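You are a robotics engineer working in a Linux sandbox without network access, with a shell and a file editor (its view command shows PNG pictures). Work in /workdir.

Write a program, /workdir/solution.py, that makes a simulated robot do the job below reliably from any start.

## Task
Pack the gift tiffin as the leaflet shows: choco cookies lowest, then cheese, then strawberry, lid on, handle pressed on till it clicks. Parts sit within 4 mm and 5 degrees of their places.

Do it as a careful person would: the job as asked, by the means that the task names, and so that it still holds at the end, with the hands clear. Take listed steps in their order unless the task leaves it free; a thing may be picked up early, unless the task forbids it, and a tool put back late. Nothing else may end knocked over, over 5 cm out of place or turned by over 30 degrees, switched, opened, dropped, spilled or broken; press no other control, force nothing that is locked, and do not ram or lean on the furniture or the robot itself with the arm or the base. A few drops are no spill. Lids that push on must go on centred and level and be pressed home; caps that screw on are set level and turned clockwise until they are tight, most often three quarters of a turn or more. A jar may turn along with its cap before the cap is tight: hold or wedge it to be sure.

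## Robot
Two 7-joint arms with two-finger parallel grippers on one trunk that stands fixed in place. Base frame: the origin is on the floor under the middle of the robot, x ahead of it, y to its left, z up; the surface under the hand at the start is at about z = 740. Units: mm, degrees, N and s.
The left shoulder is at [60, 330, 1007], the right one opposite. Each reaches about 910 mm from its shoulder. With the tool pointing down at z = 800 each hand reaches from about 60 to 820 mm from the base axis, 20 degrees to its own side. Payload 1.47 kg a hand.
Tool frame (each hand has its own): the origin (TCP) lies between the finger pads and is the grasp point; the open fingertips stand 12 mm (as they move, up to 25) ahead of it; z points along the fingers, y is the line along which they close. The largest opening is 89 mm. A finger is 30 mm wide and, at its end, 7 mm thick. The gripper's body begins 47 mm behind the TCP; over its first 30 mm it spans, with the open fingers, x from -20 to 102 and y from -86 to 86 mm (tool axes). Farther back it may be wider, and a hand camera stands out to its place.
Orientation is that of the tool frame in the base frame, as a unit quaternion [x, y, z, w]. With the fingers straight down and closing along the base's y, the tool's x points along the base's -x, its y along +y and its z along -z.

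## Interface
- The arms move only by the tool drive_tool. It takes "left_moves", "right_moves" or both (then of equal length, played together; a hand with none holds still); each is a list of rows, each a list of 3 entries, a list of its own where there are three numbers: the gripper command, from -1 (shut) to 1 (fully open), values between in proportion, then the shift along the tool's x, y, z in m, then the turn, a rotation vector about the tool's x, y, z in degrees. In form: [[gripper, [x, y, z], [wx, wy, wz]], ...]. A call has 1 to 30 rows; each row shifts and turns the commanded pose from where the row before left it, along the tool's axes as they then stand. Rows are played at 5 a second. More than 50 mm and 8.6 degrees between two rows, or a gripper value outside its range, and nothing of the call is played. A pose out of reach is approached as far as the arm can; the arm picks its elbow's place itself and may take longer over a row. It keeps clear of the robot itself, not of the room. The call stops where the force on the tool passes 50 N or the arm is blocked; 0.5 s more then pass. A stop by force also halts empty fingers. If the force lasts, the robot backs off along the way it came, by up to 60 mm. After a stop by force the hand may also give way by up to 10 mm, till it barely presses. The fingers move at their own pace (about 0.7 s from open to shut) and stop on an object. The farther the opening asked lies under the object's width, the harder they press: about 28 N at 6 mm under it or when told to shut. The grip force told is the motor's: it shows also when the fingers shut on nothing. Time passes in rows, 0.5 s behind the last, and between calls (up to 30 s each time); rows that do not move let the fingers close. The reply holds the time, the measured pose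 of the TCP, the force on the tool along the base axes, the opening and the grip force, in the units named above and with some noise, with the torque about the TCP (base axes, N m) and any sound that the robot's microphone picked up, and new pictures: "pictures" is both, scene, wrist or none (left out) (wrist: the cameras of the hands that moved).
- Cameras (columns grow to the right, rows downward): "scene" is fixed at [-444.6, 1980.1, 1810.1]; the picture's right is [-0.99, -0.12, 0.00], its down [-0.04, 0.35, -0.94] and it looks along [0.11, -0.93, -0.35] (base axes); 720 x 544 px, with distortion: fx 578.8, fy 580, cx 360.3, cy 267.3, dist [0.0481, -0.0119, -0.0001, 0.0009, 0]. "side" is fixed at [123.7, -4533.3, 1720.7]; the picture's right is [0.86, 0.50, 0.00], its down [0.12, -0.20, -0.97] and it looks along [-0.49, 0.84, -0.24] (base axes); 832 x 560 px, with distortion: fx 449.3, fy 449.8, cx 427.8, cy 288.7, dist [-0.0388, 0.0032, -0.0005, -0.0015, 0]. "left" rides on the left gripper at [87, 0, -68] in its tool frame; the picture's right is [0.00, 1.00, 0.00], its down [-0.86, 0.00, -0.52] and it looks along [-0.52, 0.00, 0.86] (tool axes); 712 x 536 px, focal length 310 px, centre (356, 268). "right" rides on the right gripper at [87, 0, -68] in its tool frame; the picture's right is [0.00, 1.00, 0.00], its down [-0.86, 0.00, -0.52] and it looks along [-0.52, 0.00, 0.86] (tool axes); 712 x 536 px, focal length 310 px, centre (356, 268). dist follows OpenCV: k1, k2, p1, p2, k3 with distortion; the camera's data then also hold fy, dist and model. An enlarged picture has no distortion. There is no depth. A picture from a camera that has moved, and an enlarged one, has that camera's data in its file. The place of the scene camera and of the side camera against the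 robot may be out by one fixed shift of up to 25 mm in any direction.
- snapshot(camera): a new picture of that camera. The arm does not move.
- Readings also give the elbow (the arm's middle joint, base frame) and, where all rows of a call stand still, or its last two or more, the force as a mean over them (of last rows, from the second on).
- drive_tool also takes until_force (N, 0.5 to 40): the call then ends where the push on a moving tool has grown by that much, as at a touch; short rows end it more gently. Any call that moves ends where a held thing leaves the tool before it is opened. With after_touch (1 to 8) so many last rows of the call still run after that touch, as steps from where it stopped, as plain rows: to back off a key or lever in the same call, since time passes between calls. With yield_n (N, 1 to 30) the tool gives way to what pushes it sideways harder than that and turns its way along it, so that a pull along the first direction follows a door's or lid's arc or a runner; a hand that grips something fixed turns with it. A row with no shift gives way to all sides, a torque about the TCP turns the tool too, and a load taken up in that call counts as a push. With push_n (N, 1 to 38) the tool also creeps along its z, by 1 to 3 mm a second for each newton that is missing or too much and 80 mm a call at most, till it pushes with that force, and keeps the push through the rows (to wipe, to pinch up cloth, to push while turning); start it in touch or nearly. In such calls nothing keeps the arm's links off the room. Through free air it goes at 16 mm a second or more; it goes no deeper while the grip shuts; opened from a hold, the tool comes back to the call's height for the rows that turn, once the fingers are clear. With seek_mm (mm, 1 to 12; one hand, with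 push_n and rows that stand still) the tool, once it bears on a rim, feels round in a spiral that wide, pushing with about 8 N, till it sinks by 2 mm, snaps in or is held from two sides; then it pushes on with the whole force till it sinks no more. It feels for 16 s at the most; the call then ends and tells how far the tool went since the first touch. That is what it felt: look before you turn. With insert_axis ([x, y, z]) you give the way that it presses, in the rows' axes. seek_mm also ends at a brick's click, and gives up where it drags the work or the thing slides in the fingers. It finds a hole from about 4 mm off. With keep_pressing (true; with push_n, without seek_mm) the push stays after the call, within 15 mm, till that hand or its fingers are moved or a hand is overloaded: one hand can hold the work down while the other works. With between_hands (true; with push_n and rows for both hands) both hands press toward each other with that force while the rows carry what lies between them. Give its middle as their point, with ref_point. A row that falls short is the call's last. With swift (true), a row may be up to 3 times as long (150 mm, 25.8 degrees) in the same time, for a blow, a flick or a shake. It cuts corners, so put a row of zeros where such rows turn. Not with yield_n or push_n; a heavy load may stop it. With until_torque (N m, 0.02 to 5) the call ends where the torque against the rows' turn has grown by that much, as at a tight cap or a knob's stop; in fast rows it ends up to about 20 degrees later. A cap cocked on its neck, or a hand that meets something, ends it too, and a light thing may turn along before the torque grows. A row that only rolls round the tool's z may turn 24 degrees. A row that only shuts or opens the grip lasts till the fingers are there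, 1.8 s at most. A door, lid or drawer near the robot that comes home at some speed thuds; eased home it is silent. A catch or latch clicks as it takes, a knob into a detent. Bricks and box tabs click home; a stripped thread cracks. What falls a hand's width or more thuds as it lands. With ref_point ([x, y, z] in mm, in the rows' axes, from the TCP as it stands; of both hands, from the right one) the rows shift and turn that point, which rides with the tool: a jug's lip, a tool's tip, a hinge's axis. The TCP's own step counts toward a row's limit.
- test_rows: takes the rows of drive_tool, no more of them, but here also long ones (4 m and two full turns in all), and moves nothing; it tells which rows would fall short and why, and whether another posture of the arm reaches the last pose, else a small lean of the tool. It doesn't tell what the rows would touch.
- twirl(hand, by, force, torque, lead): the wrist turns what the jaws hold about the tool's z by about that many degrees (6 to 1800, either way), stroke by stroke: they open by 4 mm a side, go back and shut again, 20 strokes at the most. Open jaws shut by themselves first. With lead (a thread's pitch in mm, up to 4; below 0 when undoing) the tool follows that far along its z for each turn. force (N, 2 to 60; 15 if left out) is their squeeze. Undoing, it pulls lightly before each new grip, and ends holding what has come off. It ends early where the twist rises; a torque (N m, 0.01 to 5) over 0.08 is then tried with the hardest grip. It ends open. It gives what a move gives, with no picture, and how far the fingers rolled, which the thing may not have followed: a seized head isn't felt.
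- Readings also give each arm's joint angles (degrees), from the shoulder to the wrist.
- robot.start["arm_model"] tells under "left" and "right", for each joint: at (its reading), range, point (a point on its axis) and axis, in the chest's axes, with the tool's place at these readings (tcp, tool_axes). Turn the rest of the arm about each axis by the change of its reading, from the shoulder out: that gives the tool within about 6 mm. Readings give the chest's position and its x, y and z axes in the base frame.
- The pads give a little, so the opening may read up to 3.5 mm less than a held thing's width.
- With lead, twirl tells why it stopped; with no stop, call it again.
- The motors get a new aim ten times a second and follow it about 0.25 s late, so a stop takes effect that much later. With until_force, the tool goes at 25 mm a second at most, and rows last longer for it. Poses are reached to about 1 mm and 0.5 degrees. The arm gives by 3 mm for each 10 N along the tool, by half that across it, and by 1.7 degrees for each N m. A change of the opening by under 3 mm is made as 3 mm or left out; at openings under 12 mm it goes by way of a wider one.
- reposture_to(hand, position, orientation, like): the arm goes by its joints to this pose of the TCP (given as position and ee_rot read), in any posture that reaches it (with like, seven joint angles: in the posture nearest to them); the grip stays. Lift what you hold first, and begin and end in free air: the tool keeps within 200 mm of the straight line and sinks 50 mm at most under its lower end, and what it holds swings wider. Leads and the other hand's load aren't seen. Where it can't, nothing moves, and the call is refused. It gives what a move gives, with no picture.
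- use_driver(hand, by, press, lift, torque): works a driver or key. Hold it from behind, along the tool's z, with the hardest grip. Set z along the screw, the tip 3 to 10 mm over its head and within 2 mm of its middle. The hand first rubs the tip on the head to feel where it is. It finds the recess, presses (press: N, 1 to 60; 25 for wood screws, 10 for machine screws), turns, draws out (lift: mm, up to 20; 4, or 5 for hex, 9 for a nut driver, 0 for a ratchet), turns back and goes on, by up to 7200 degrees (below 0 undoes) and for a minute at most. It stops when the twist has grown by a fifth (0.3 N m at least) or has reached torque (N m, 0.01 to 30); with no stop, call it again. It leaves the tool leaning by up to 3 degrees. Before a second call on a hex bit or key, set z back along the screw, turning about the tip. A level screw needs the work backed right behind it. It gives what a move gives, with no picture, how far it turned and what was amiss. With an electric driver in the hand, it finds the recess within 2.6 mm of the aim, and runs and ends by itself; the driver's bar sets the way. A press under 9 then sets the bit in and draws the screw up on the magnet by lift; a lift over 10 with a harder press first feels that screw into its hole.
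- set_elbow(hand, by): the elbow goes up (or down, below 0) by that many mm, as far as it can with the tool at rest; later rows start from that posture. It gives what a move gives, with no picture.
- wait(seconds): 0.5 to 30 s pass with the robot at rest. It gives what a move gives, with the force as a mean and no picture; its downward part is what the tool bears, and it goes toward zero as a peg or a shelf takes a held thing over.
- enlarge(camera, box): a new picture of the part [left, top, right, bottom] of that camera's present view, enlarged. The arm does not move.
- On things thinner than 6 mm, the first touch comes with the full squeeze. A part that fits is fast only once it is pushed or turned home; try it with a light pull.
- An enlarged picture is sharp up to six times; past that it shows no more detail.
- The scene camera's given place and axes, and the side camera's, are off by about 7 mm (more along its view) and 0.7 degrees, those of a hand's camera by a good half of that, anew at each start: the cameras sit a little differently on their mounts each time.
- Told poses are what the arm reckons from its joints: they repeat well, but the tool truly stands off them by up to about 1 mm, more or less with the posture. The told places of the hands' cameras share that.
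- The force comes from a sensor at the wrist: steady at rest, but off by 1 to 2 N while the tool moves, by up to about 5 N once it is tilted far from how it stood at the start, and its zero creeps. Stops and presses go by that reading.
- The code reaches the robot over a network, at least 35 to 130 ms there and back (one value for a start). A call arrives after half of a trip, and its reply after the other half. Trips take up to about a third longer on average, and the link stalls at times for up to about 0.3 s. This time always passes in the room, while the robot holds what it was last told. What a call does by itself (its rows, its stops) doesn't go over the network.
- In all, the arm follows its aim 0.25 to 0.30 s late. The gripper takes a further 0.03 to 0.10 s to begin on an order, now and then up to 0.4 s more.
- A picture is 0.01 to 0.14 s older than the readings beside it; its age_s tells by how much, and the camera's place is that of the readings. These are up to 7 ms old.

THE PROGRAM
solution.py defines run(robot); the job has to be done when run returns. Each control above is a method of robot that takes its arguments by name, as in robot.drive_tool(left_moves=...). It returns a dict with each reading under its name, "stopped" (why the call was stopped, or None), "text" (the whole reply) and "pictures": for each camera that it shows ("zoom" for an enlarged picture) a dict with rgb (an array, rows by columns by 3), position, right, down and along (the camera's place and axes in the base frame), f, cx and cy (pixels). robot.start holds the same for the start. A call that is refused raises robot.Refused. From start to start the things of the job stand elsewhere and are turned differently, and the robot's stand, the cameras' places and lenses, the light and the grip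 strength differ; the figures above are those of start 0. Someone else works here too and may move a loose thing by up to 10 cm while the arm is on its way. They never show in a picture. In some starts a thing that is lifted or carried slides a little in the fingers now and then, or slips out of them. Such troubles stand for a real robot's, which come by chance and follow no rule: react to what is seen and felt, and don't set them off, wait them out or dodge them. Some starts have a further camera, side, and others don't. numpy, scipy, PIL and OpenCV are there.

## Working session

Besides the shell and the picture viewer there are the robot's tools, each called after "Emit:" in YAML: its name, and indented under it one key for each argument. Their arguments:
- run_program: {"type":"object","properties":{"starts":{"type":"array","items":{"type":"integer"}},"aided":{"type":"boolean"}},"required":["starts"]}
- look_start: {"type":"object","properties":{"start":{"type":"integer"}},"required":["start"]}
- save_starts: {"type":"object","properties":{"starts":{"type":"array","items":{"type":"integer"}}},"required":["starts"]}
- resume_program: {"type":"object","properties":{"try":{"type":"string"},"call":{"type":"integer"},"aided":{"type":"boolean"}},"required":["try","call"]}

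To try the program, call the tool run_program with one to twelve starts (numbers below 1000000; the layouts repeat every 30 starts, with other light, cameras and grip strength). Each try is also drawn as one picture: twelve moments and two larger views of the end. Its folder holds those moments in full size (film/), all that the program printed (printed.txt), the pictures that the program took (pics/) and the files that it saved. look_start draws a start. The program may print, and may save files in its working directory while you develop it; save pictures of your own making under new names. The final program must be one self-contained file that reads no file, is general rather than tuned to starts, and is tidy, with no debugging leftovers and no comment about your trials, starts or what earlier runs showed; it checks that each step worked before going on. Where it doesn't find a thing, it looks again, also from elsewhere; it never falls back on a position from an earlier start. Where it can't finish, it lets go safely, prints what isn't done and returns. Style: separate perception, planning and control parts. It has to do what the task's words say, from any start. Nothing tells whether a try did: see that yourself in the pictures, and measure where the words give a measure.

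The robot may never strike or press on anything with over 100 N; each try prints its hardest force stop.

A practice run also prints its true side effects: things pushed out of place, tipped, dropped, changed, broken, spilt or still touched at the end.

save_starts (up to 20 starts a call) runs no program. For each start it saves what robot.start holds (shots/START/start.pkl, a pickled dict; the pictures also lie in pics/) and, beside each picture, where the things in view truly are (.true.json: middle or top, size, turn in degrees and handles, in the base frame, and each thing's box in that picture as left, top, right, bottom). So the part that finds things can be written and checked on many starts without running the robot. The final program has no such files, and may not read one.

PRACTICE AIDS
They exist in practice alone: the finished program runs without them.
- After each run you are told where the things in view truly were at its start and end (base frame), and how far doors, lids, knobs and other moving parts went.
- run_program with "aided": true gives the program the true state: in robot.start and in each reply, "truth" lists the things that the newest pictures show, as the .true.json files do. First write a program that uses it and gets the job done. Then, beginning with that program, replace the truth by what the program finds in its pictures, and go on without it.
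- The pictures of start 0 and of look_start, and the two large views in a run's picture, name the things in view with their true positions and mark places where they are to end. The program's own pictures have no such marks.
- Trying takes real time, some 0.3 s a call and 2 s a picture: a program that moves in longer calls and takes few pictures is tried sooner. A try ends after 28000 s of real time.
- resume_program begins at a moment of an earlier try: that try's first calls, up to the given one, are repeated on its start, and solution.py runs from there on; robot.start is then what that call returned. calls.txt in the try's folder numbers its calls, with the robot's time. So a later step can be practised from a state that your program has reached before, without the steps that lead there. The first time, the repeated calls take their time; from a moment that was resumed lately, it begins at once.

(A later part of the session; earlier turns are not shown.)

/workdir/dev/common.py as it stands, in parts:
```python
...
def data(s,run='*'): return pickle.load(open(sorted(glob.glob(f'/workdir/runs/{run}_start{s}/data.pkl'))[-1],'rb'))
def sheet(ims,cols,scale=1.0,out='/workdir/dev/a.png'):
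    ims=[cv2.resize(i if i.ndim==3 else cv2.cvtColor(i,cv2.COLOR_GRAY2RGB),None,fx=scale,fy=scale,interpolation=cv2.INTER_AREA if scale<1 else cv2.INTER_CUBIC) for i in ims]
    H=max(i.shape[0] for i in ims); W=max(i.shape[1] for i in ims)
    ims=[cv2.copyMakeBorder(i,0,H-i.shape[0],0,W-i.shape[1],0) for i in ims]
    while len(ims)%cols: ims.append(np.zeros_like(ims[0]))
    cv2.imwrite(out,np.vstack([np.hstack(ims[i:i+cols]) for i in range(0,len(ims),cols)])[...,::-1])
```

```bash
cd /workdir; cat dev/base.py; cat dev/e3.py; cat dev/e4.py; cd dev; python -c "
from common import *
d=data(33)
for e in d: print(e['tag'],e['hand'],e['pose'][0],e['width'],e['pic']['f'], len(e['truth'] or []))
print(d[3]['truth'])
print({k:(v if k!='rgb' else v.shape) for k,v in d[3]['pic'].items()})
sheet([e['pic']['rgb'] for e in d[2:14]],4,0.6)
"
```

```text
import pickle
import numpy as np
import cv2
from scipy.spatial.transform import Rotation as Rot

def down(yaw=0.0):
    return Rot.from_euler('z', yaw, degrees=True).as_matrix() @ np.diag([-1.0, 1.0, -1.0])

CAM_P = np.array([87.0, 0, -68.0]); CAM_A = np.array([-0.518, 0, 0.855])

class Bot:
    def __init__(s, robot):
        s.r = robot; s.last = robot.start; s.grip = {'left': 1.0, 'right': 1.0}; s.n = 0
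    def pose(s, h):
        return np.array(s.last[h + '_position'], float), Rot.from_quat(s.last[h + '_ee_rot']).as_matrix()
    def rows(s, h, p1, R1, step=45.0, turn=8.0):
        p0, R0 = s.pose(h)
        rv = Rot.from_matrix(R0.T @ R1).as_rotvec(degrees=True)
        n = int(max(1, np.ceil(np.linalg.norm(p1 - p0) / step), np.ceil(np.linalg.norm(rv) / turn)))
        rows = []; R = R0
        for i in range(n):
            rows.append([s.grip[h], list(map(float, R.T @ (p1 - p0) / n / 1000)), list(map(float, rv / n))])
            R = R @ Rot.from_rotvec(rv / n, degrees=True).as_matrix()
        return rows
    def drive(s, h, rows, **kw):
        s.last = s.r.drive_tool(**{h + '_moves': rows}, **kw)
        return s.last
    def move(s, h, p1, R1=None, step=45.0, turn=8.0, **kw):
        if R1 is None: R1 = s.pose(h)[1]
        p1 = np.array(p1, float)
        rows = s.rows(h, p1, R1, step, turn)
        for i in range(0, len(rows), 30):
            s.drive(h, rows[i:i + 30], **kw)
            if s.last['stopped']: break
        p, R = s.pose(h)
        print('move', h, p1.round(1), 'err', (p - p1).round(1), np.round(Rot.from_matrix(R @ R1.T).as_rotvec(degrees=True), 2), s.last['stopped'], 't', s.last['time'], 'F', s.last[h + '_wrist_force'], 'w', s.last[h + '_grip_width'], s.last[h + '_joint angles'])
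        return s.last
    def width(s, h, w, n=1):
        s.grip[h] = float(np.clip(w / 89 * 2 - 1, -1, 1))
        s.drive(h, [[s.grip[h], [0, 0, 0], [0, 0, 0]]] * n)
        print('width', h, w, '->', s.last[h + '_grip_width'], s.last[h + '_gripper_force'], 'F', s.last[h + '_wrist_force'], 't', s.last['time'])
    def keep(s, name, rep):
        pickle.dump(rep, open(name + '.pkl', 'wb'))
    def snap(s, cam, name):
        rep = s.r.snapshot(camera=cam); rep['last'] = {k: v for k, v in s.last.items() if k != 'pictures'}; s.keep(name, rep); return rep
    def zoom(s, cam, box, name):
        rep = s.r.enlarge(camera=cam, box=[int(b) for b in box]); rep['last'] = {k: v for k, v in s.last.items() if k != 'pictures'}; s.keep(name, rep); return rep

def view_pose(target, dist, yaw, pitch):
    """pitch: the camera's look direction from straight down, leaning to heading yaw."""
    R = Rot.from_euler('z', yaw, degrees=True).as_matrix() @ Rot.from_euler('y', 31.2 - pitch, degrees=True).as_matrix() @ down(0)
    cam = np.array(target, float) - dist * (R @ CAM_A)
    return cam - R @ CAM_P, R

def proj(p, X):
    X = np.asarray(X, float) - np.asarray(p['position'])
    z = X @ np.asarray(p['along'])
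    return np.stack([p['cx'] + p['f'] * (X @ np.asarray(p['right'])) / z, p['cy'] + p['f'] * (X @ np.asarray(p['down'])) / z], -1)

def run(robot):
    b = Bot(robot)
    T = robot.start['truth']
    get = lambda n: [t for t in T if n in t['name']]
    def show(rep, names):
        for t in rep.get('truth', []):
            if any(n in t['name'] for n in names): print('    TRUE', t['name'], t['centre'], t['yaw'], t['tilt'], t['foot_top_z'])
    fr = get('frame')[0]; fc = np.array(fr['centre'][:2]); fy = fr['yaw'] % 180
    h = 'left'
    b.move('right', [350, -520, 1050], down(0))
    b.move(h, [450, 250, 1000], down(60))
    for i in range(3): b.move(h, [450, 250, 1000], down(60))
    for i in range(3):
        b.drive(h, [[1, [0, 0, 0], [0, 0, 0]]]); print(b.last['left_position'], b.last['left_ee_rot'])
    def go(xy, z, yaw, **kw):
        return b.move(h, [xy[0], xy[1], z], down(yaw), **kw)
    for k, (tin, ck) in enumerate(zip(get('enamel tin'), ['choco', 'cheese', 'straw'])):
        ty = tin['yaw'] % 180; tc = np.array(tin['centre'][:2])
        off = lambda yaw: 42.7 * down(yaw)[:2, 1]
        go(tc + off(ty), 980, ty)
        b.width(h, 30)
        go(tc + off(ty), 830, ty); go(tc + off(ty), 785, ty)
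        b.width(h, 0, 2)
        show(b.snap(h, f'tin{k}_a'), ['tin'])
        go(tc + off(ty), 970, ty)
        show(b.snap(h, f'tin{k}_b'), ['tin'])
        go(fc + off(fy), 970, fy)
        go(fc + off(fy), 920, fy); go(fc + off(fy), 920, fy)
        show(b.snap(h, f'tin{k}_c'), ['tin', 'frame'])
        go(fc + off(fy), 785, fy, until_force=5)
        show(b.snap(h, f'tin{k}_d'), ['tin', 'frame'])
        b.width(h, 20)
        go(fc + off(fy), 980, fy)
        show(b.snap(h, f'tin{k}_e'), ['tin', 'frame'])
        cc = np.array(get(ck)[0]['centre'][:2])
        b.width(h, 75)
        go(cc, 950, 0); go(cc, 820, 0); go(cc, 740 + 10 + 21.5, 0)
        b.width(h, 56); b.width(h, 53); b.width(h, 50)
        show(b.snap(h, f'ck{k}_a'), [ck])
        go(cc, 960, 0)
        show(b.snap(h, f'ck{k}_b'), [ck])
        go(fc, 960, fy + 36); go(fc, 960, fy + 36)
        go(fc, 760, fy + 36, until_force=4)
        show(b.snap(h, f'ck{k}_c'), [ck, 'frame'])
        b.width(h, 58)
        show(b.snap(h, f'ck{k}_d'), [ck, 'frame'])
        go(fc, 980, fy + 36)
        show(b.snap(h, f'ck{k}_e'), [ck, 'frame', 'tin'])
    lc = np.array(get('lid')[0]['centre'][:2])
    b.width(h, 45)
    go(lc, 980, 90); go(lc, 820, 90); go(lc, 740 + 19 + 25, 90, until_force=4)
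    b.width(h, 0, 2)
    show(b.snap(h, 'lid_a'), ['lid'])
    go(lc, 970, 90); go(fc, 970, 90); go(fc, 970, 90)
    show(b.snap(h, 'lid_b'), ['lid'])
    go(fc, 890, 90, until_force=5)
    show(b.snap(h, 'lid_c'), ['lid'])
    b.drive(h, [[-1, [0, 0, 0], [0, 0, 0]]] * 10, push_n=20); print(b.last['text'])
    b.width(h, 45)
    go(fc, 1020, 90)
    show(b.snap(h, 'lid_d'), ['lid', 'tin', 'cookie'])

def run(robot):
    b = Bot(robot)
    def show(rep, names):
        out = []
        for t in rep.get('truth', []):
            if any(n in t['name'] for n in names): print('    TRUE', t['name'], t['centre'], t['yaw'], t['tilt'], t['foot_top_z']); out.append(t)
        return out
    Rx = lambda a: Rot.from_euler('x', a, degrees=True).as_matrix()
    b.move('left', [420, 330, 1080], down(90)); b.move('left', [420, 330, 1080], down(180))
    for d in [0.2, 0.2, 0.2, 0.5, 0.5, -0.5, -0.5, 1, 1, -1, 3, 3, -3, 10, 10, -10]:
        p0, R0 = b.pose('left')
        b.drive('left', [[1, [d / 1000, 0, 0], [0, 0, 0]]]); p1, R1 = b.pose('left')
        print('step', d, (p1 - p0).round(1), p1, b.last['left_ee_rot'])
    b.move('right', [380, -150, 1000], down(-90)); b.move('right', [360, -60, 900], down(-180))
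    t = show(b.snap('right', 'h0'), ['carrying'])[0]
    yaw = t['yaw']; hz = np.array([np.sin(np.radians(yaw)), -np.cos(np.radians(yaw)), 0])
    g = np.array(t['centre']) + 24.5 * hz; g[2] = 749
    R = down(yaw)
    p = g - 30 * R[:, 0] - 19 * R[:, 2]
    b.width('right', 34)
    b.move('right', p + [0, 0, 60], R); b.snap('right', 'h1')
    b.move('right', p, R, until_force=5)
    b.width('right', 0, 2)
    show(b.snap('right', 'h2'), ['carrying'])
    b.move('right', [p[0], p[1], 980], R)
    show(b.snap('right', 'h3'), ['carrying'])
    G = np.array([380, 0, 1000.])
    Rr = Rx(45) @ down(180); Rl = Rx(-45) @ down(180)
    b.move('right', G - 30 * Rr[:, 0] - 19 * Rr[:, 2], Rr)
    b.width('left', 36)
    pl = G + 6 * Rl[:, 0] - 14 * Rl[:, 2]
    b.move('left', pl - 80 * Rl[:, 2], Rl)
    show(b.snap('right', 'h4'), ['carrying']); b.snap('left', 'h5')
    print(robot.test_rows(left_moves=b.rows('left', pl, Rl))['text'])
    b.move('left', pl, Rl, until_force=5)
    show(b.snap('right', 'h6'), ['carrying']); b.snap('left', 'h7')
    b.width('left', 0, 2); print(b.last['right_wrist_force'])
    b.width('right', 32)
    b.move('right', G - 30 * Rr[:, 0] - 100 * Rr[:, 2], Rr, until_force=8)
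    show(b.snap('right', 'h8'), ['carrying']); b.snap('left', 'h9')
    b.move('right', [400, -200, 1050], down(180))
    fr = [t for t in robot.start['truth'] if 'frame' in t['name']][0]
    R = down(fr['yaw'] + 180); c = np.array(fr['centre']); c[2] = 901 + 58
    p = c + 6 * R[:, 0] - 14 * R[:, 2]
    b.move('left', p + [0, 0, 60], R)
    show(b.snap('left', 'h10'), ['carrying', 'frame'])
    b.move('left', p + [0, 0, 8], R)
    show(b.snap('left', 'h11'), ['carrying', 'frame'])
    b.move('right', [420, -50, 960], Rx(60) @ down(200))
    def side(name):
        u = proj(b.r.snapshot(camera='right')['pictures']['right'], c - [0, 0, 45])
        show(b.zoom('right', [u[0] - 80, u[1] - 60, u[0] + 80, u[1] + 60], name), ['carrying', 'frame'])
    side('s0')
    b.move('left', p - [0, 0, 20], R, step=2, until_force=3)
    side('s1')
    for i in range(16):
        b.drive('left', [[-1, [0, 0, 0.001], [0, 0, 0]]])
        L = b.last; print(i, L['left_position'], L['left_wrist_force'], L['left_moment'], [l for l in L['text'].split('\n') if 'sound' in l or 'click' in l or 'hear' in l], L['stopped'])
        if L['left_wrist_force'][2] > 38: break
    print(b.last.keys())
    side('s2')
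    b.drive('left', [[-1, [0, 0, 0], [0, 0, 0]]] * 15, push_n=37); print(b.last['text'])
    side('s3'); b.snap('left', 'h12')
    b.move('left', b.pose('left')[0] + [0, 0, 12], R, step=2)
    side('s4')
    b.move('left', b.pose('left')[0] - [0, 0, 15], R, step=2, until_force=3)
    b.width('left', 40)
    b.move('left', p + [0, 0, 80], R)
    side('s5'); b.snap('left', 'h13')
start left [ 430.2  170.8 1010.8] 88.7 309.6 11
start right [ 482.6 -304.4 1023.9] 88.7 309.6 11
survey left [ 429.9  450.2 1100.4] 88.7 309.6 11
survey right [ 430.4  -59.3 1101.4] 88.7 309.6 11
survey left [ 561.   449.3 1089.8] 88.7 309.6 11
survey right [ 560.7  -50.3 1090. ] 88.7 309.6 11
survey left [ 429.2  400.4 1098.6] 88.7 309.6 10
survey right [ 429.4 -170.5 1100.3] 88.7 309.6 10
survey left [ 400.1  330.  1080. ] 88.7 309.6 10
survey right [ 400.  -149.8 1079.6] 88.7 309.6 10
survey left [ 479.7  380.1 1070.4] 88.7 309.6 11
survey right [ 479.9 -231.  1070.8] 88.7 309.6 11
tiffin carrier frame left [462.5 148.2 960. ] 88.7 595.8 11
enamel tin left [511.3 503.3 959.4] 88.7 854.5 9
choco cookie stack left [289.4  16.2 959.7] 88.7 878.1 10
enamel lid left [503.1 -28.7 959.6] 88.7 871.4 11
carrying handle right [ 574.4 -215.4  960.3] 88.7 844.7 11
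[{'name': 'tiffin carrier frame', 'centre': [463.0, 148.0, 820.0], 'size': [134.0, 100.0, 161.0], 'yaw': -90.0, 'tilt': 0, 'foot_top_z': [740.0, 901.0]}, {'name': 'enamel tin', 'centre': [301.0, 222.0, 762.0], 'size': [136.0, 92.0, 45.0], 'yaw': 104.0, 'tilt': 0, 'foot_top_z': [740.0, 785.0]}, {'name': 'choco cookie stack', 'centre': [290.0, 17.0, 754.0], 'size': [54.0, 54.0, 28.0], 'yaw': -56.0, 'tilt': 0, 'foot_top_z': [740.0, 768.0]}, {'name': 'enamel tin', 'centre': [327.0, 412.0, 762.0], 'size': [136.0, 92.0, 45.0], 'yaw': -4.0, 'tilt': 0, 'foot_top_z': [740.0, 785.0]}, {'name': 'cheese cookie stack', 'centre': [362.0, -146.0, 754.0], 'size': [54.0, 54.0, 28.0], 'yaw': -114.0, 'tilt': 0, 'foot_top_z': [740.0, 768.0]}, {'name': 'enamel tin', 'centre': [512.0, 503.0, 762.0], 'size': [136.0, 92.0, 45.0], 'yaw': 46.0, 'tilt': 0, 'foot_top_z': [740.0, 785.0]}, {'name': 'strawberry cookie stack', 'centre': [236.0, -117.0, 754.0], 'size': [54.0, 54.0, 28.0], 'yaw': -38.0, 'tilt': 0, 'foot_top_z': [740.0, 768.0]}, {'name': 'enamel lid', 'centre': [503.0, -29.0, 756.0], 'size': [94.0, 94.0, 33.0], 'yaw': 40.0, 'tilt': 0, 'foot_top_z': [740.0, 773.0]}, {'name': 'carrying handle', 'centre': [575.0, -215.0, 748.0], 'size': [127.0, 18.0, 67.0], 'yaw': -112.0, 'tilt': 88, 'foot_top_z': [738.0, 758.0]}, {'name': 'handle rest', 'centre': [470.0, -200.0, 752.0], 'size': [150.0, 60.0, 25.0], 'yaw': -90.0, 'tilt': 0, 'foot_top_z': [740.0, 765.0]}, {'name': 'tiffin leaflet', 'centre': [726.0, 121.0, 873.0], 'size': [420.0, 193.0, 265.0], 'yaw': -82.0, 'tilt': 0, 'foot_top_z': [740.0, 1005.0]}]
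{'position': array([ 415.8,   26.1, 1168.9]), 'right': array([ 0.99,  0.17, -0.  ]), 'down': array([ 0.15, -0.85,  0.51]), 'along': array([ 0.09, -0.51, -0.86]), 'f': 309.6, 'cx': 356.0, 'cy': 268.0, 'age_s': 0.026, 'rgb': (536, 712, 3)}
```

View /workdir/dev/a.png

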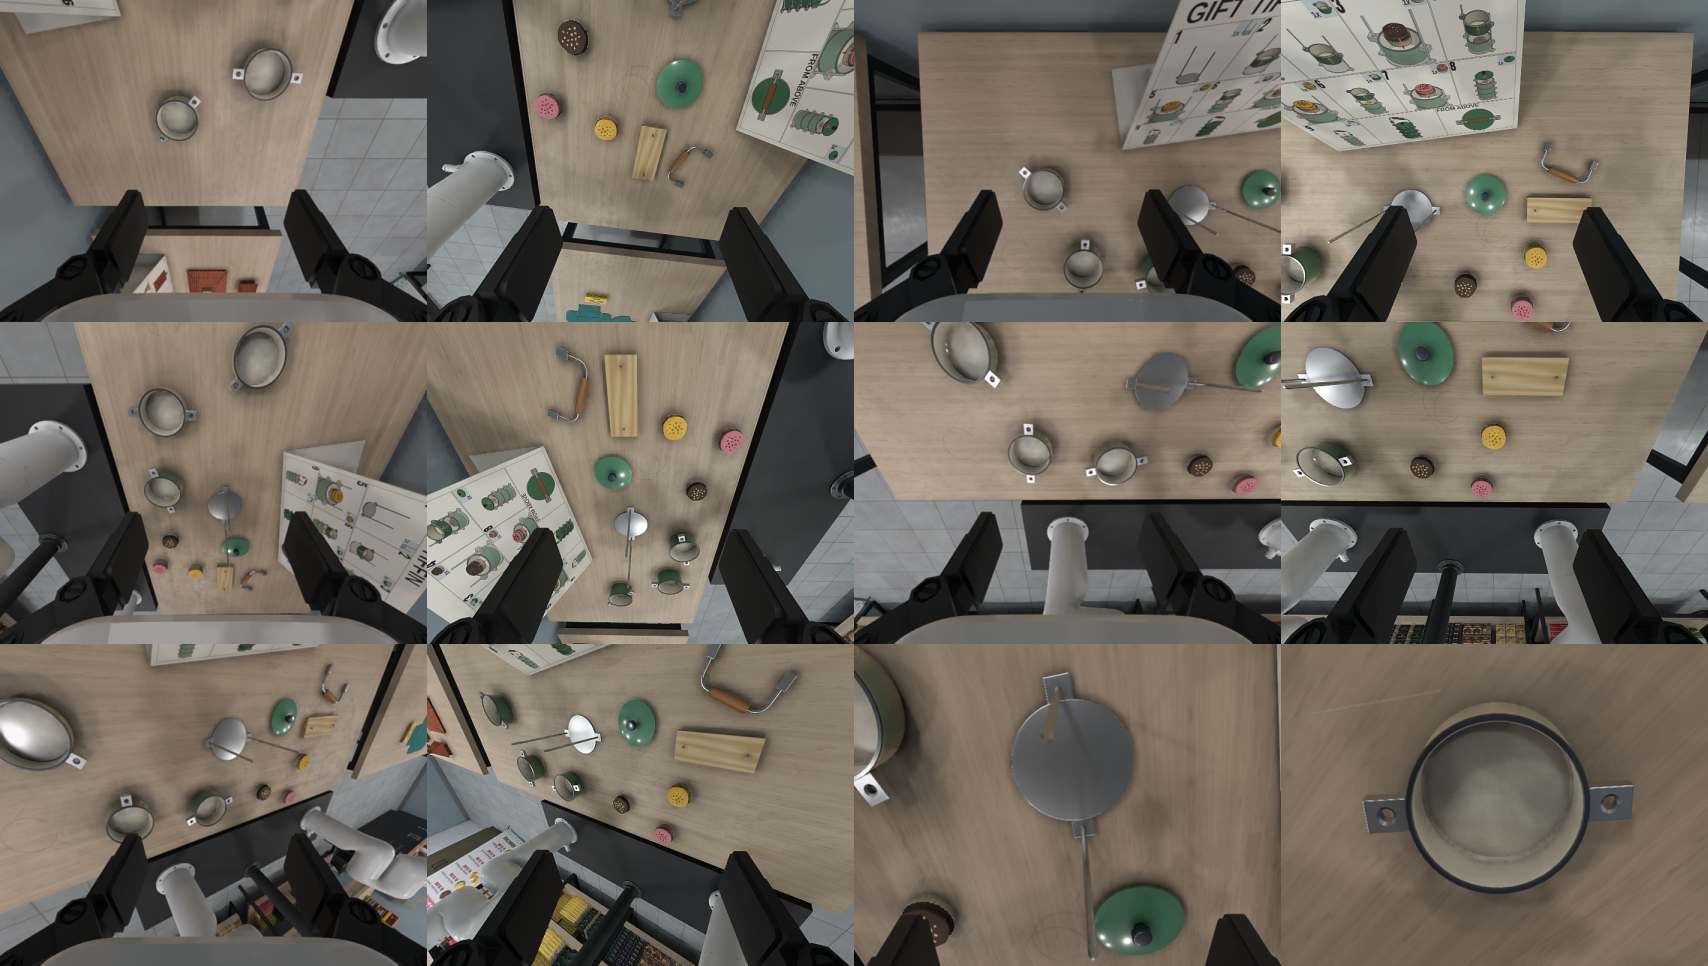

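```bash
cd /workdir/dev; python -c "
from common import *
sheet([data(s)[5]['pic']['rgb'] for s in range(30,42)],4,0.65)
sheet([data(s)[6]['pic']['rgb'] for s in range(30,42)],4,0.65,'/workdir/dev/b.png')
"
```

```text
(no output)
```

View /workdir/dev/a.png

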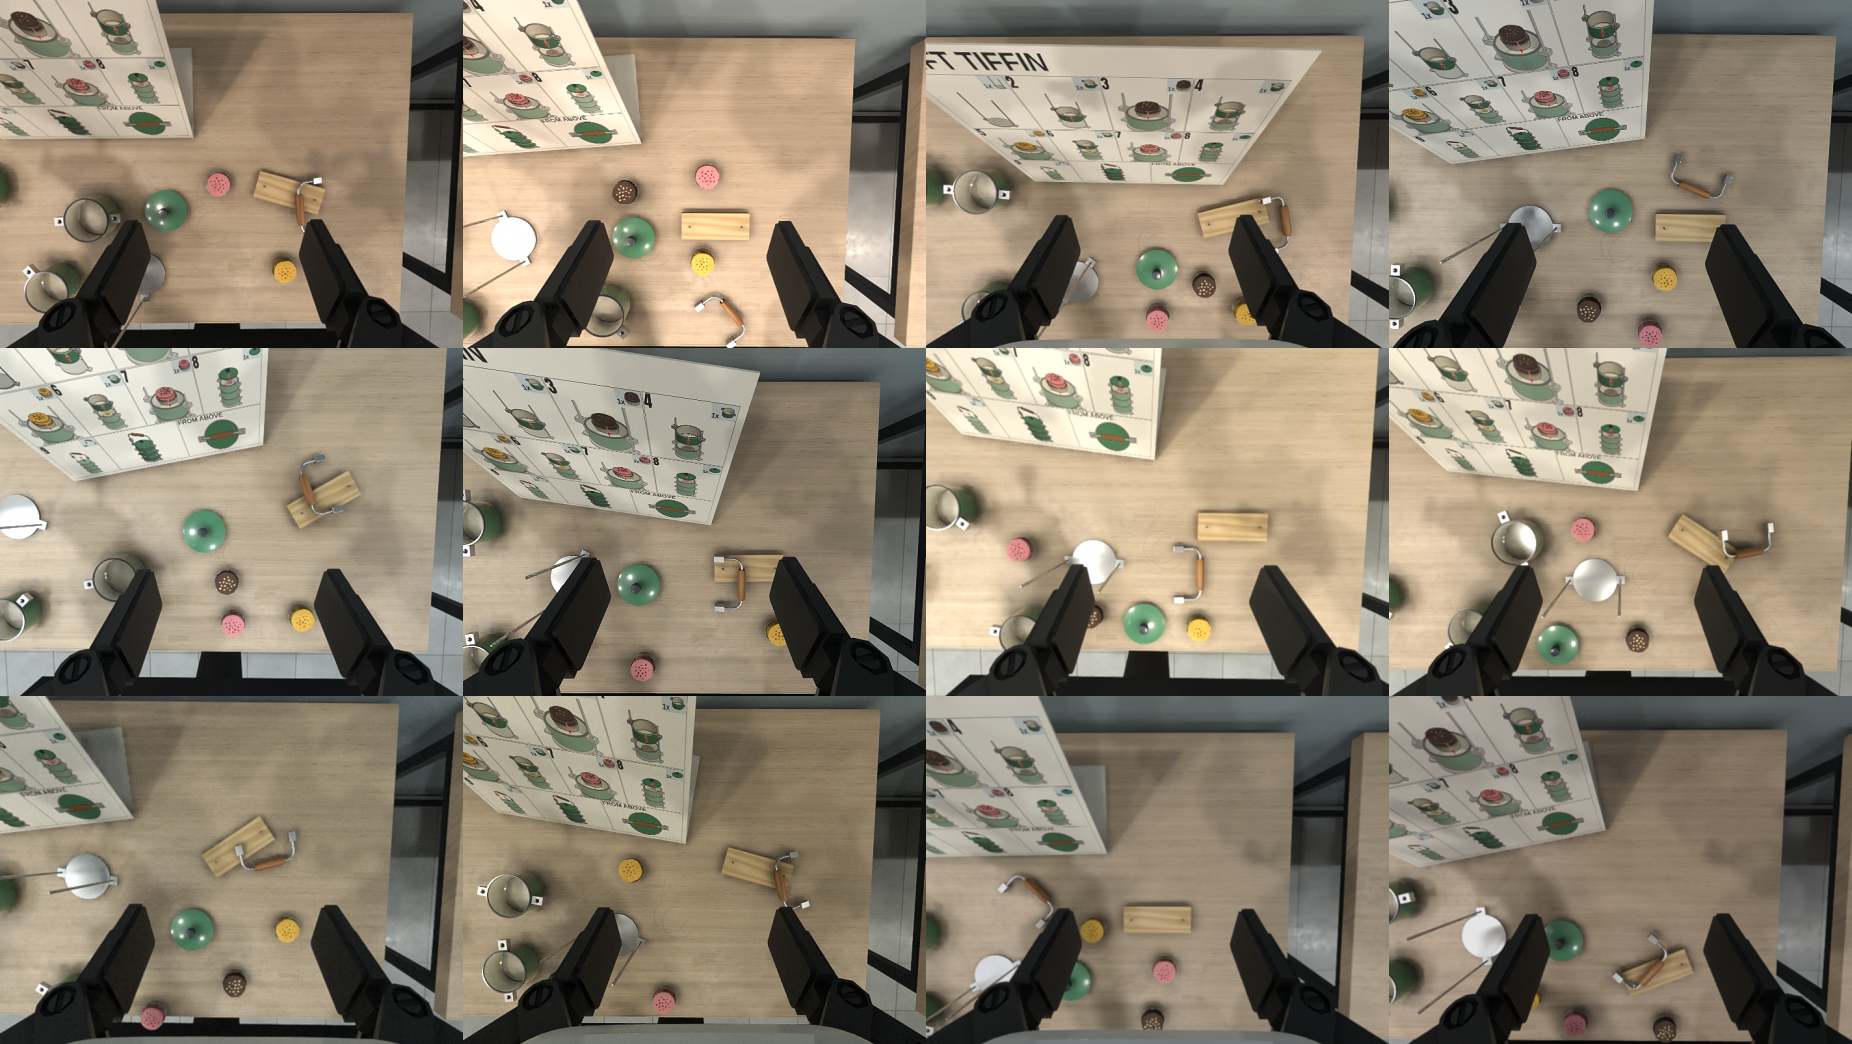

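View /workdir/dev/b.png

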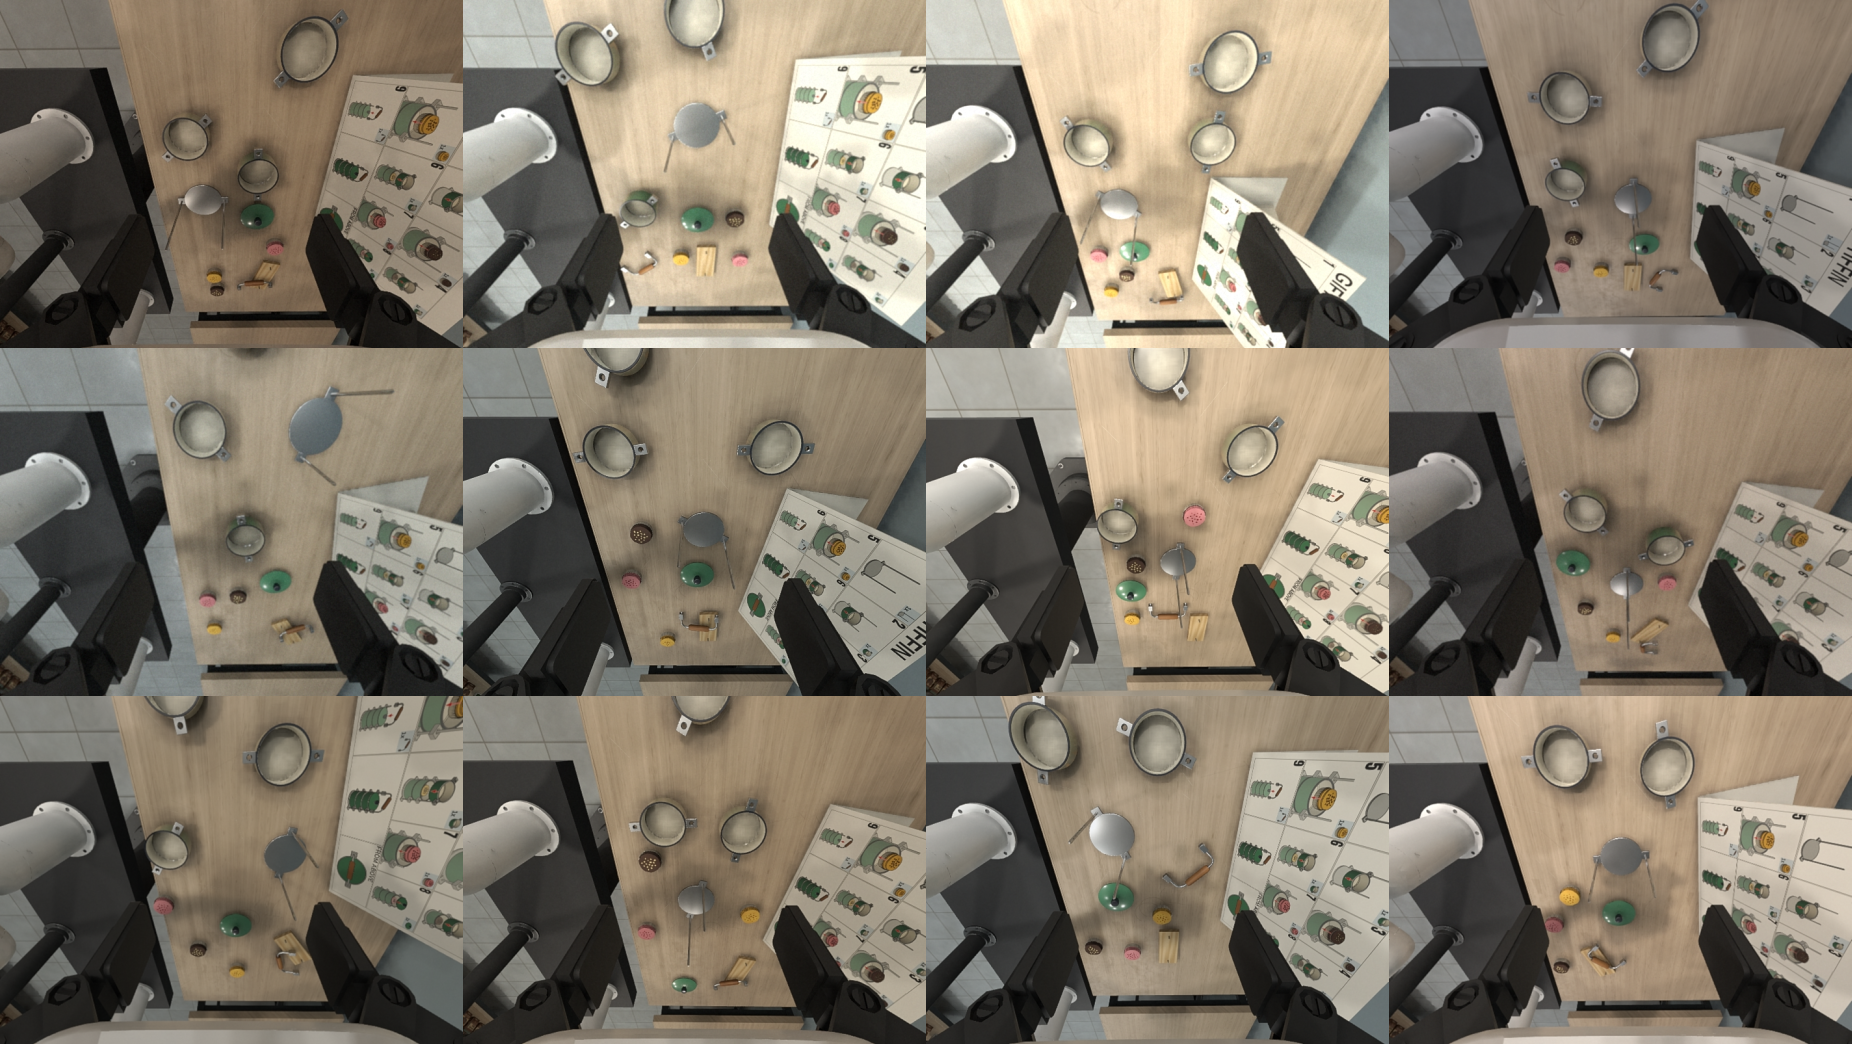

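```bash
cd /workdir/dev; cat > cal1.py <<'EOF'
from common import *
import itertools, time, sys
from scipy.spatial.transform import Rotation as Rot
from scipy.optimize import least_squares
def rot(v): return Rot.from_rotvec(v, degrees=True).as_matrix()
def cam(p): return np.array(p['position']), np.array([p['right'],p['down'],p['along']]).T
sift=cv2.SIFT_create(1500,contrastThreshold=0.015)
def feats(p):
    g=cv2.cvtColor(p['rgb'],cv2.COLOR_RGB2GRAY)
    k,d=sift.detectAndCompute(g,None)
    uv=np.array([x.pt for x in k])
    d=np.sqrt(d/d.sum(1,keepdims=True))
    return uv,d
def rays(p,uv,off): return np.c_[(uv+off-[p['cx'],p['cy']])/p['f'],np.ones(len(uv))]
def run(s,off=0.25):
    D=[e for e in data(s) if e['tag'] in('survey','start')]
    F=[feats(e['pic']) for e in D]
    C=[cam(e['pic']) for e in D]; H=[int(e['hand']=='right') for e in D]
    rr=[rays(e['pic'],f[0],off) for e,f in zip(D,F)]
    rr=[r/np.linalg.norm(r,axis=1,keepdims=True) for r in rr]
    M=[]
    for i,j in itertools.combinations(range(len(D)),2):
        a=rr[i]@C[i][1].T; b=rr[j]@C[j][1].T; t=C[j][0]-C[i][0]
        if np.linalg.norm(t)<60: continue
        sim=F[i][1]@F[j][1].T
        k=sim.argmax(1); idx=np.arange(len(k)); best=sim[idx,k]
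        mutual=sim.argmax(0)[k]==idx
        sim[idx,k]=0; sec=sim.max(1)
        ok=mutual&((1-best)<0.7*(1-sec))
        n=np.cross(t,a); n/=np.linalg.norm(n,axis=1,keepdims=True)
        ok&=np.abs((n*b[k]).sum(1))<0.04
        for m in idx[ok]:
            l=np.linalg.lstsq(np.c_[a[m],-b[k[m]]],t,rcond=None)[0]
            if l.min()>150 and l.max()<2000: M.append((i,j,rr[i][m],rr[j][k[m]],C[i][0]+l[0]*a[m]))
    I=np.array([m[0] for m in M]); J=np.array([m[1] for m in M]); A=np.array([m[2] for m in M]); B=np.array([m[3] for m in M]); X=np.array([m[4] for m in M])
    n=len(D)
    def res(x,raw=False):
        mo=x[:12].reshape(2,6); pv=x[12:].reshape(-1,6)
        P=np.array([C[i][0]+C[i][1]@mo[H[i],:3]+pv[i,:3] for i in range(n)])
        Rm=rot(mo[:,3:]); Rv=rot(pv[:,3:])
        R=np.array([Rv[i]@C[i][1]@Rm[H[i]] for i in range(n)])
        a=np.einsum('nij,nj->ni',R[I],A); b=np.einsum('nij,nj->ni',R[J],B); t=P[J]-P[I]
        na=np.cross(t,a); nb=np.cross(t,b)
        e=(na*b).sum(1)/np.sqrt((na**2).sum(1)+(nb**2).sum(1))*310
        if raw: return e
        e=e/0.4; e=np.sign(e)*np.sqrt(np.log1p(e**2/c**2))*c
        return np.r_[e,(mo/[4,4,4,.4,.4,.4]).ravel(),(pv/[.5,.5,.5,.05,.05,.05]).ravel()]
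    x=np.zeros(12+6*n)
    for c in (6,1.5):
        r=least_squares(res,x,max_nfev=15); x=r.x
    cov=np.linalg.inv(r.jac.T@r.jac)
    e=res(x,True)
    print(s,len(M),'med',np.median(np.abs(e)).round(3),x[:6],x[6:12],'sd',np.sqrt(np.diag(cov))[:6],'pv',x[12:].reshape(-1,6).std(0))
    return x,X[np.abs(e)<1]
if __name__=='__main__':
    out={}
    for s in range(30,42):
        t=time.time(); out[s]=run(s)
    print(time.time()-t)
    pickle.dump(out,open('cal1.pkl','wb'))
    for off in (-0.25,0,0.25,0.5,0.75): run(33,off); run(30,off)
EOF
python cal1.py; python -c "
from common import *
np.set_printoptions(precision=7)
print({k:v for k,v in data(33)[3]['pic'].items() if k!='rgb'})"
```

```text
30 1493 med 0.266 [ 0.47 -0.34  0.73 -0.12 -0.15  0.12] [ 2.5  -3.79 -1.62 -0.33  0.64 -0.1 ] sd [0.32 0.49 0.67 0.04 0.04 0.04] pv [0.24 0.15 0.35 0.03 0.03 0.03]
31 1798 med 0.261 [-2.01  1.26 -5.48  0.51  0.16  0.  ] [ 3.21 -2.23  3.35  0.19 -0.19 -0.21] sd [0.31 0.47 0.65 0.04 0.04 0.04] pv [0.27 0.19 0.38 0.05 0.05 0.02]
32 1717 med 0.269 [-1.17  3.17  3.14  0.47  0.39  0.05] [ 1.84 -0.18 -3.39  0.11  0.    0.09] sd [0.36 0.51 0.65 0.04 0.04 0.04] pv [0.27 0.27 0.37 0.03 0.02 0.05]
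33 1337 med 0.276 [-1.35  3.61 -4.7  -0.2  -0.13  0.07] [ 0.53 -0.89 12.65  0.06 -0.37 -0.33] sd [0.36 0.5  0.66 0.04 0.04 0.04] pv [0.2  0.15 0.25 0.03 0.02 0.02]
34 1831 med 0.231 [-0.94  1.32  5.92 -0.23  0.    0.39] [-3.04 -2.76  1.03  0.1  -0.2   0.07] sd [0.36 0.49 0.66 0.04 0.04 0.04] pv [0.21 0.12 0.25 0.01 0.02 0.02]
35 1174 med 0.308 [ 1.11 -5.07  7.59  0.36 -0.06  0.12] [ 3.33  3.85  6.01  0.08 -0.15  0.25] sd [0.31 0.49 0.66 0.05 0.04 0.05] pv [0.26 0.22 0.26 0.02 0.02 0.03]
36 1734 med 0.226 [-0.   -1.15 -3.25  0.36  0.04  0.51] [-7.58 -0.95  3.05 -0.21 -0.31 -0.3 ] sd [0.3  0.44 0.65 0.03 0.04 0.04] pv [0.2  0.26 0.35 0.03 0.04 0.04]
37 1915 med 0.268 [-0.31  2.71  4.69 -0.26  0.01 -0.2 ] [ 2.31 -2.09  1.38 -0.48 -0.36 -0.02] sd [0.35 0.5  0.65 0.04 0.04 0.04] pv [0.17 0.13 0.19 0.02 0.02 0.02]
38 1656 med 0.279 [ 0.76  4.76 -1.27  0.07 -0.32 -0.11] [-1.09  3.96  4.35 -0.05  0.13 -0.48] sd [0.32 0.43 0.66 0.03 0.04 0.04] pv [0.18 0.24 0.25 0.02 0.04 0.02]
39 1329 med 0.329 [-0.33  1.48 -0.66 -0.53 -0.52 -0.06] [ 0.14  1.17 -3.47 -0.04  0.16  0.1 ] sd [0.33 0.46 0.67 0.04 0.04 0.04] pv [0.12 0.13 0.18 0.02 0.02 0.02]
40 1669 med 0.242 [ 0.45 -0.86 -0.42 -0.1   0.4   0.38] [ 1.69  0.9  -2.03  0.11 -0.24 -0.03] sd [0.28 0.46 0.65 0.04 0.03 0.04] pv [0.27 0.24 0.33 0.03 0.02 0.03]
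41 1748 med 0.317 [-1.69  2.57 -2.54 -0.25 -0.14  0.15] [-3.18 -0.61  1.95  0.27 -0.1   0.1 ] sd [0.32 0.47 0.65 0.04 0.04 0.05] pv [0.15 0.26 0.18 0.03 0.01 0.02]
2.2977774143218994
33 1338 med 0.272 [-0.87  4.   -4.8  -0.25 -0.11  0.06] [ 0.92 -0.52 12.41  0.03 -0.34 -0.35] sd [0.36 0.5  0.66 0.04 0.04 0.04] pv [0.21 0.18 0.27 0.03 0.03 0.03]
30 1474 med 0.26 [ 0.81  0.02  0.75 -0.16 -0.12  0.13] [ 2.94 -3.36 -1.77 -0.35  0.67 -0.1 ] sd [0.32 0.49 0.67 0.04 0.04 0.04] pv [0.24 0.16 0.42 0.03 0.04 0.03]
33 1337 med 0.272 [-1.11  3.8  -4.74 -0.22 -0.12  0.06] [ 0.7  -0.71 12.53  0.04 -0.36 -0.34] sd [0.36 0.5  0.66 0.04 0.04 0.04] pv [0.2  0.16 0.26 0.03 0.02 0.03]
30 1484 med 0.261 [ 0.64 -0.16  0.75 -0.14 -0.13  0.13] [ 2.73 -3.59 -1.68 -0.34  0.66 -0.1 ] sd [0.32 0.49 0.67 0.04 0.04 0.04] pv [0.24 0.16 0.38 0.03 0.03 0.03]
33 1337 med 0.276 [-1.35  3.61 -4.7  -0.2  -0.13  0.07] [ 0.53 -0.89 12.65  0.06 -0.37 -0.33] sd [0.36 0.5  0.66 0.04 0.04 0.04] pv [0.2  0.15 0.25 0.03 0.02 0.02]
30 1493 med 0.266 [ 0.47 -0.34  0.73 -0.12 -0.15  0.12] [ 2.5  -3.79 -1.62 -0.33  0.64 -0.1 ] sd [0.32 0.49 0.67 0.04 0.04 0.04] pv [0.24 0.15 0.35 0.03 0.03 0.03]
33 1334 med 0.28 [-1.58  3.4  -4.65 -0.18 -0.14  0.07] [ 0.33 -1.06 12.75  0.08 -0.39 -0.32] sd [0.36 0.5  0.66 0.04 0.04 0.04] pv [0.2  0.14 0.25 0.03 0.02 0.02]
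30 1497 med 0.265 [ 0.32 -0.5   0.74 -0.1  -0.17  0.12] [ 2.22 -3.96 -1.53 -0.31  0.64 -0.09] sd [0.32 0.48 0.67 0.04 0.04 0.04] pv [0.25 0.16 0.34 0.03 0.03 0.03]
33 1335 med 0.284 [-1.8   3.22 -4.6  -0.16 -0.16  0.08] [ 0.14 -1.22 12.84  0.11 -0.4  -0.31] sd [0.36 0.5  0.66 0.04 0.04 0.04] pv [0.21 0.13 0.26 0.03 0.02 0.02]
30 1504 med 0.266 [ 0.15 -0.66  0.76 -0.08 -0.19  0.12] [ 2.03 -4.22 -1.4  -0.31  0.62 -0.09] sd [0.32 0.48 0.67 0.04 0.04 0.04] pv [0.26 0.16 0.33 0.03 0.03 0.03]
{'position': array([ 415.8,   26.1, 1168.9]), 'right': array([ 0.9855,  0.17  , -0.0028]), 'down': array([ 0.1472, -0.8451,  0.5139]), 'along': array([ 0.0851, -0.5068, -0.8579]), 'f': 309.6, 'cx': 356.0, 'cy': 268.0, 'age_s': 0.026}
```

```bash
cd /workdir/dev; cat > cal2.py <<'EOF'
from common import *
from cal1 import rot,cam
cal=pickle.load(open('cal1.pkl','rb'))
MP=np.array([86.82,0,-67.6]); MR=np.array([[0,1,0],[-0.8559,0,-0.5172],[-0.5172,0,0.8559]]).T
ims=[]; prof=[]
for s in range(30,42):
    D=data(s)
    for hi,h in enumerate(['left','right']):
        x=cal[s][0][6*hi:6*hi+6]
        P=MP+MR@x[:3]; R=MR@rot(x[3:])
        S=[e for e in D if e['tag']=='survey' and e['hand']==h]
        im=np.mean([e['pic']['rgb'] for e in S],0).astype(np.uint8)
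        row=[]
        for sy in(-1,1):
            xs,zs=np.meshgrid(np.arange(-25,25,0.2),np.arange(22,-28,-0.2))
            X=(np.stack([xs,0*xs+sy*44.35,zs],-1)-P)@R
            f=S[0]['pic']['f']
            u=355.5+f*X[...,0]/X[...,2]; v=267.5+f*X[...,1]/X[...,2]
            row.append(cv2.remap(im,u.astype('f'),v.astype('f'),cv2.INTER_CUBIC))
        ims+=row
        o=[]
        for r in row:
            g=r.astype(float).mean(2)[:100,90:160].mean(1); d=-np.gradient(g); k=d.argmax(); w=d[k-4:k+5]**2
            o.append(22-0.2*(w@np.arange(k-4,k+5))/w.sum())
        prof.append(o); print(s,h,f,np.round(o,2))
print(np.mean(prof,0),np.std(prof,0))
sheet([(255*(i/255.)**0.5).astype(np.uint8) for i in ims[:24]],8,0.9)
EOF
python cal2.py
```

```text
30 left 309.6 [ 9.95 13.13]
30 right 309.6 [11.43 10.9 ]
31 left 309.6 [ 8.88 11.61]
31 right 309.6 [13.27 11.75]
32 left 309.6 [8.68 9.48]
32 right 309.6 [9.92 9.83]
33 left 309.6 [10.06 10.15]
33 right 309.6 [10.96 10.42]
34 left 309.6 [10.37 10.61]
34 right 309.6 [11.84 10.58]
35 left 309.6 [ 9.59 10.33]
35 right 309.6 [12.01 10.38]
36 left 309.6 [10.08 10.46]
36 right 309.6 [11.76 10.63]
37 left 309.6 [10.31 10.5 ]
37 right 309.6 [11.8  10.66]
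38 left 309.6 [ 9.2 10.9]
38 right 309.6 [11.84 10.63]
39 left 309.6 [11.45 10.23]
39 right 309.6 [12.36 10.06]
40 left 309.6 [ 9.6  12.98]
40 right 309.6 [11.65 10.44]
41 left 309.6 [9.1  9.75]
41 right 309.6 [11.19 10.9 ]
[10.72 10.72] [1.21 0.86]
```

View /workdir/dev/a.png

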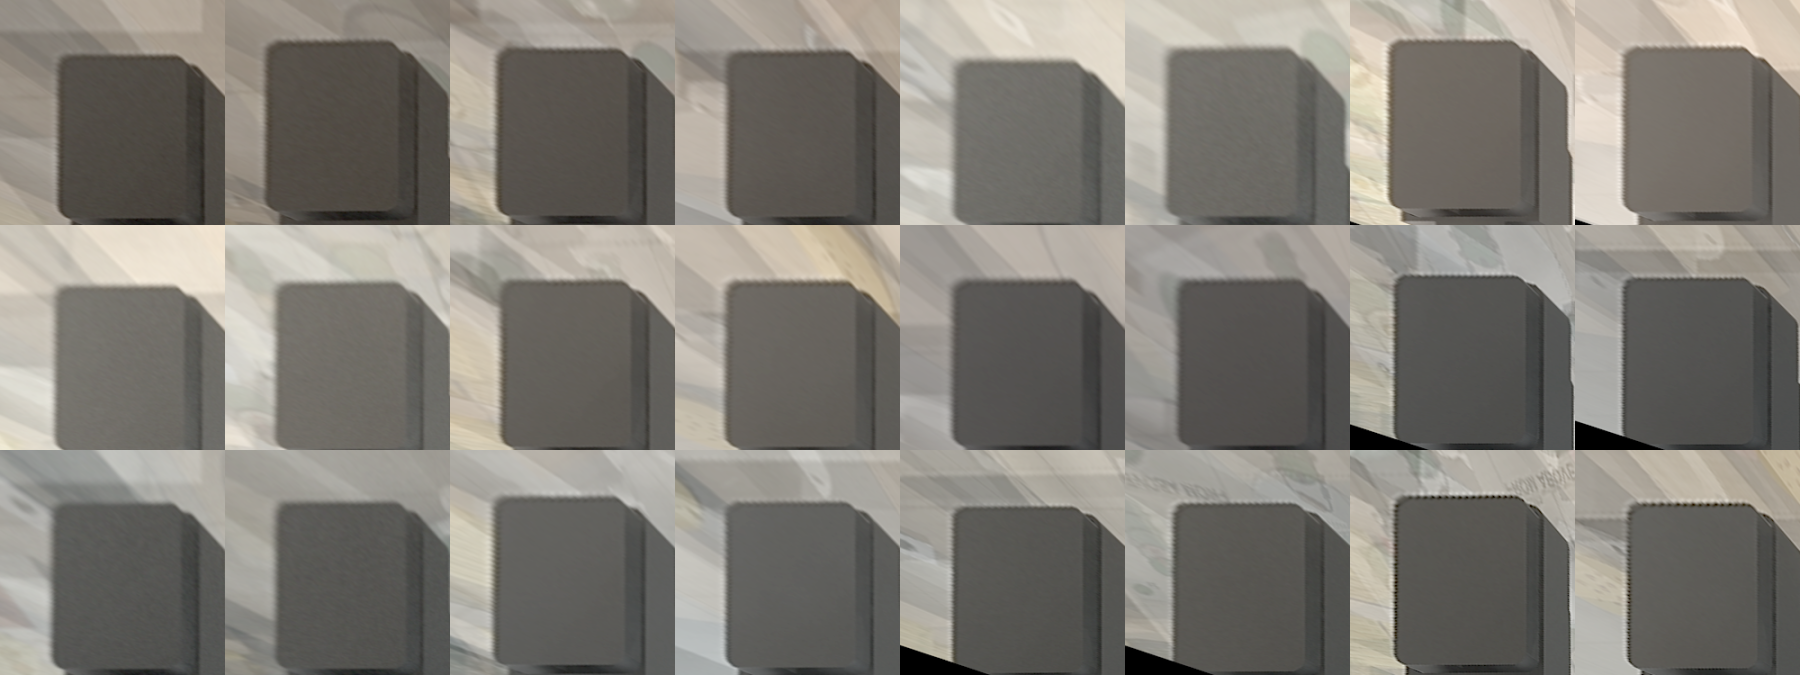

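```bash
cd /workdir/dev; python -c "
from common import *
def g(s,n): 
    r=[e['pic']['rgb'] for e in data(s) if n in e['tag']]
    return r
sheet(sum([g(s,'enamel tin') for s in range(30,36)],[])+sum([g(s,'frame') for s in range(30,36)],[]),4,0.65)
sheet(sum([g(s,'cookie') for s in range(30,35)],[])[:4]+sum([g(s,'lid') for s in range(30,35)],[])[:4]+sum([g(s,'handle') for s in range(34,42)],[])[:4],4,0.65,'/workdir/dev/b.png')
"
```

```text
(no output)
```

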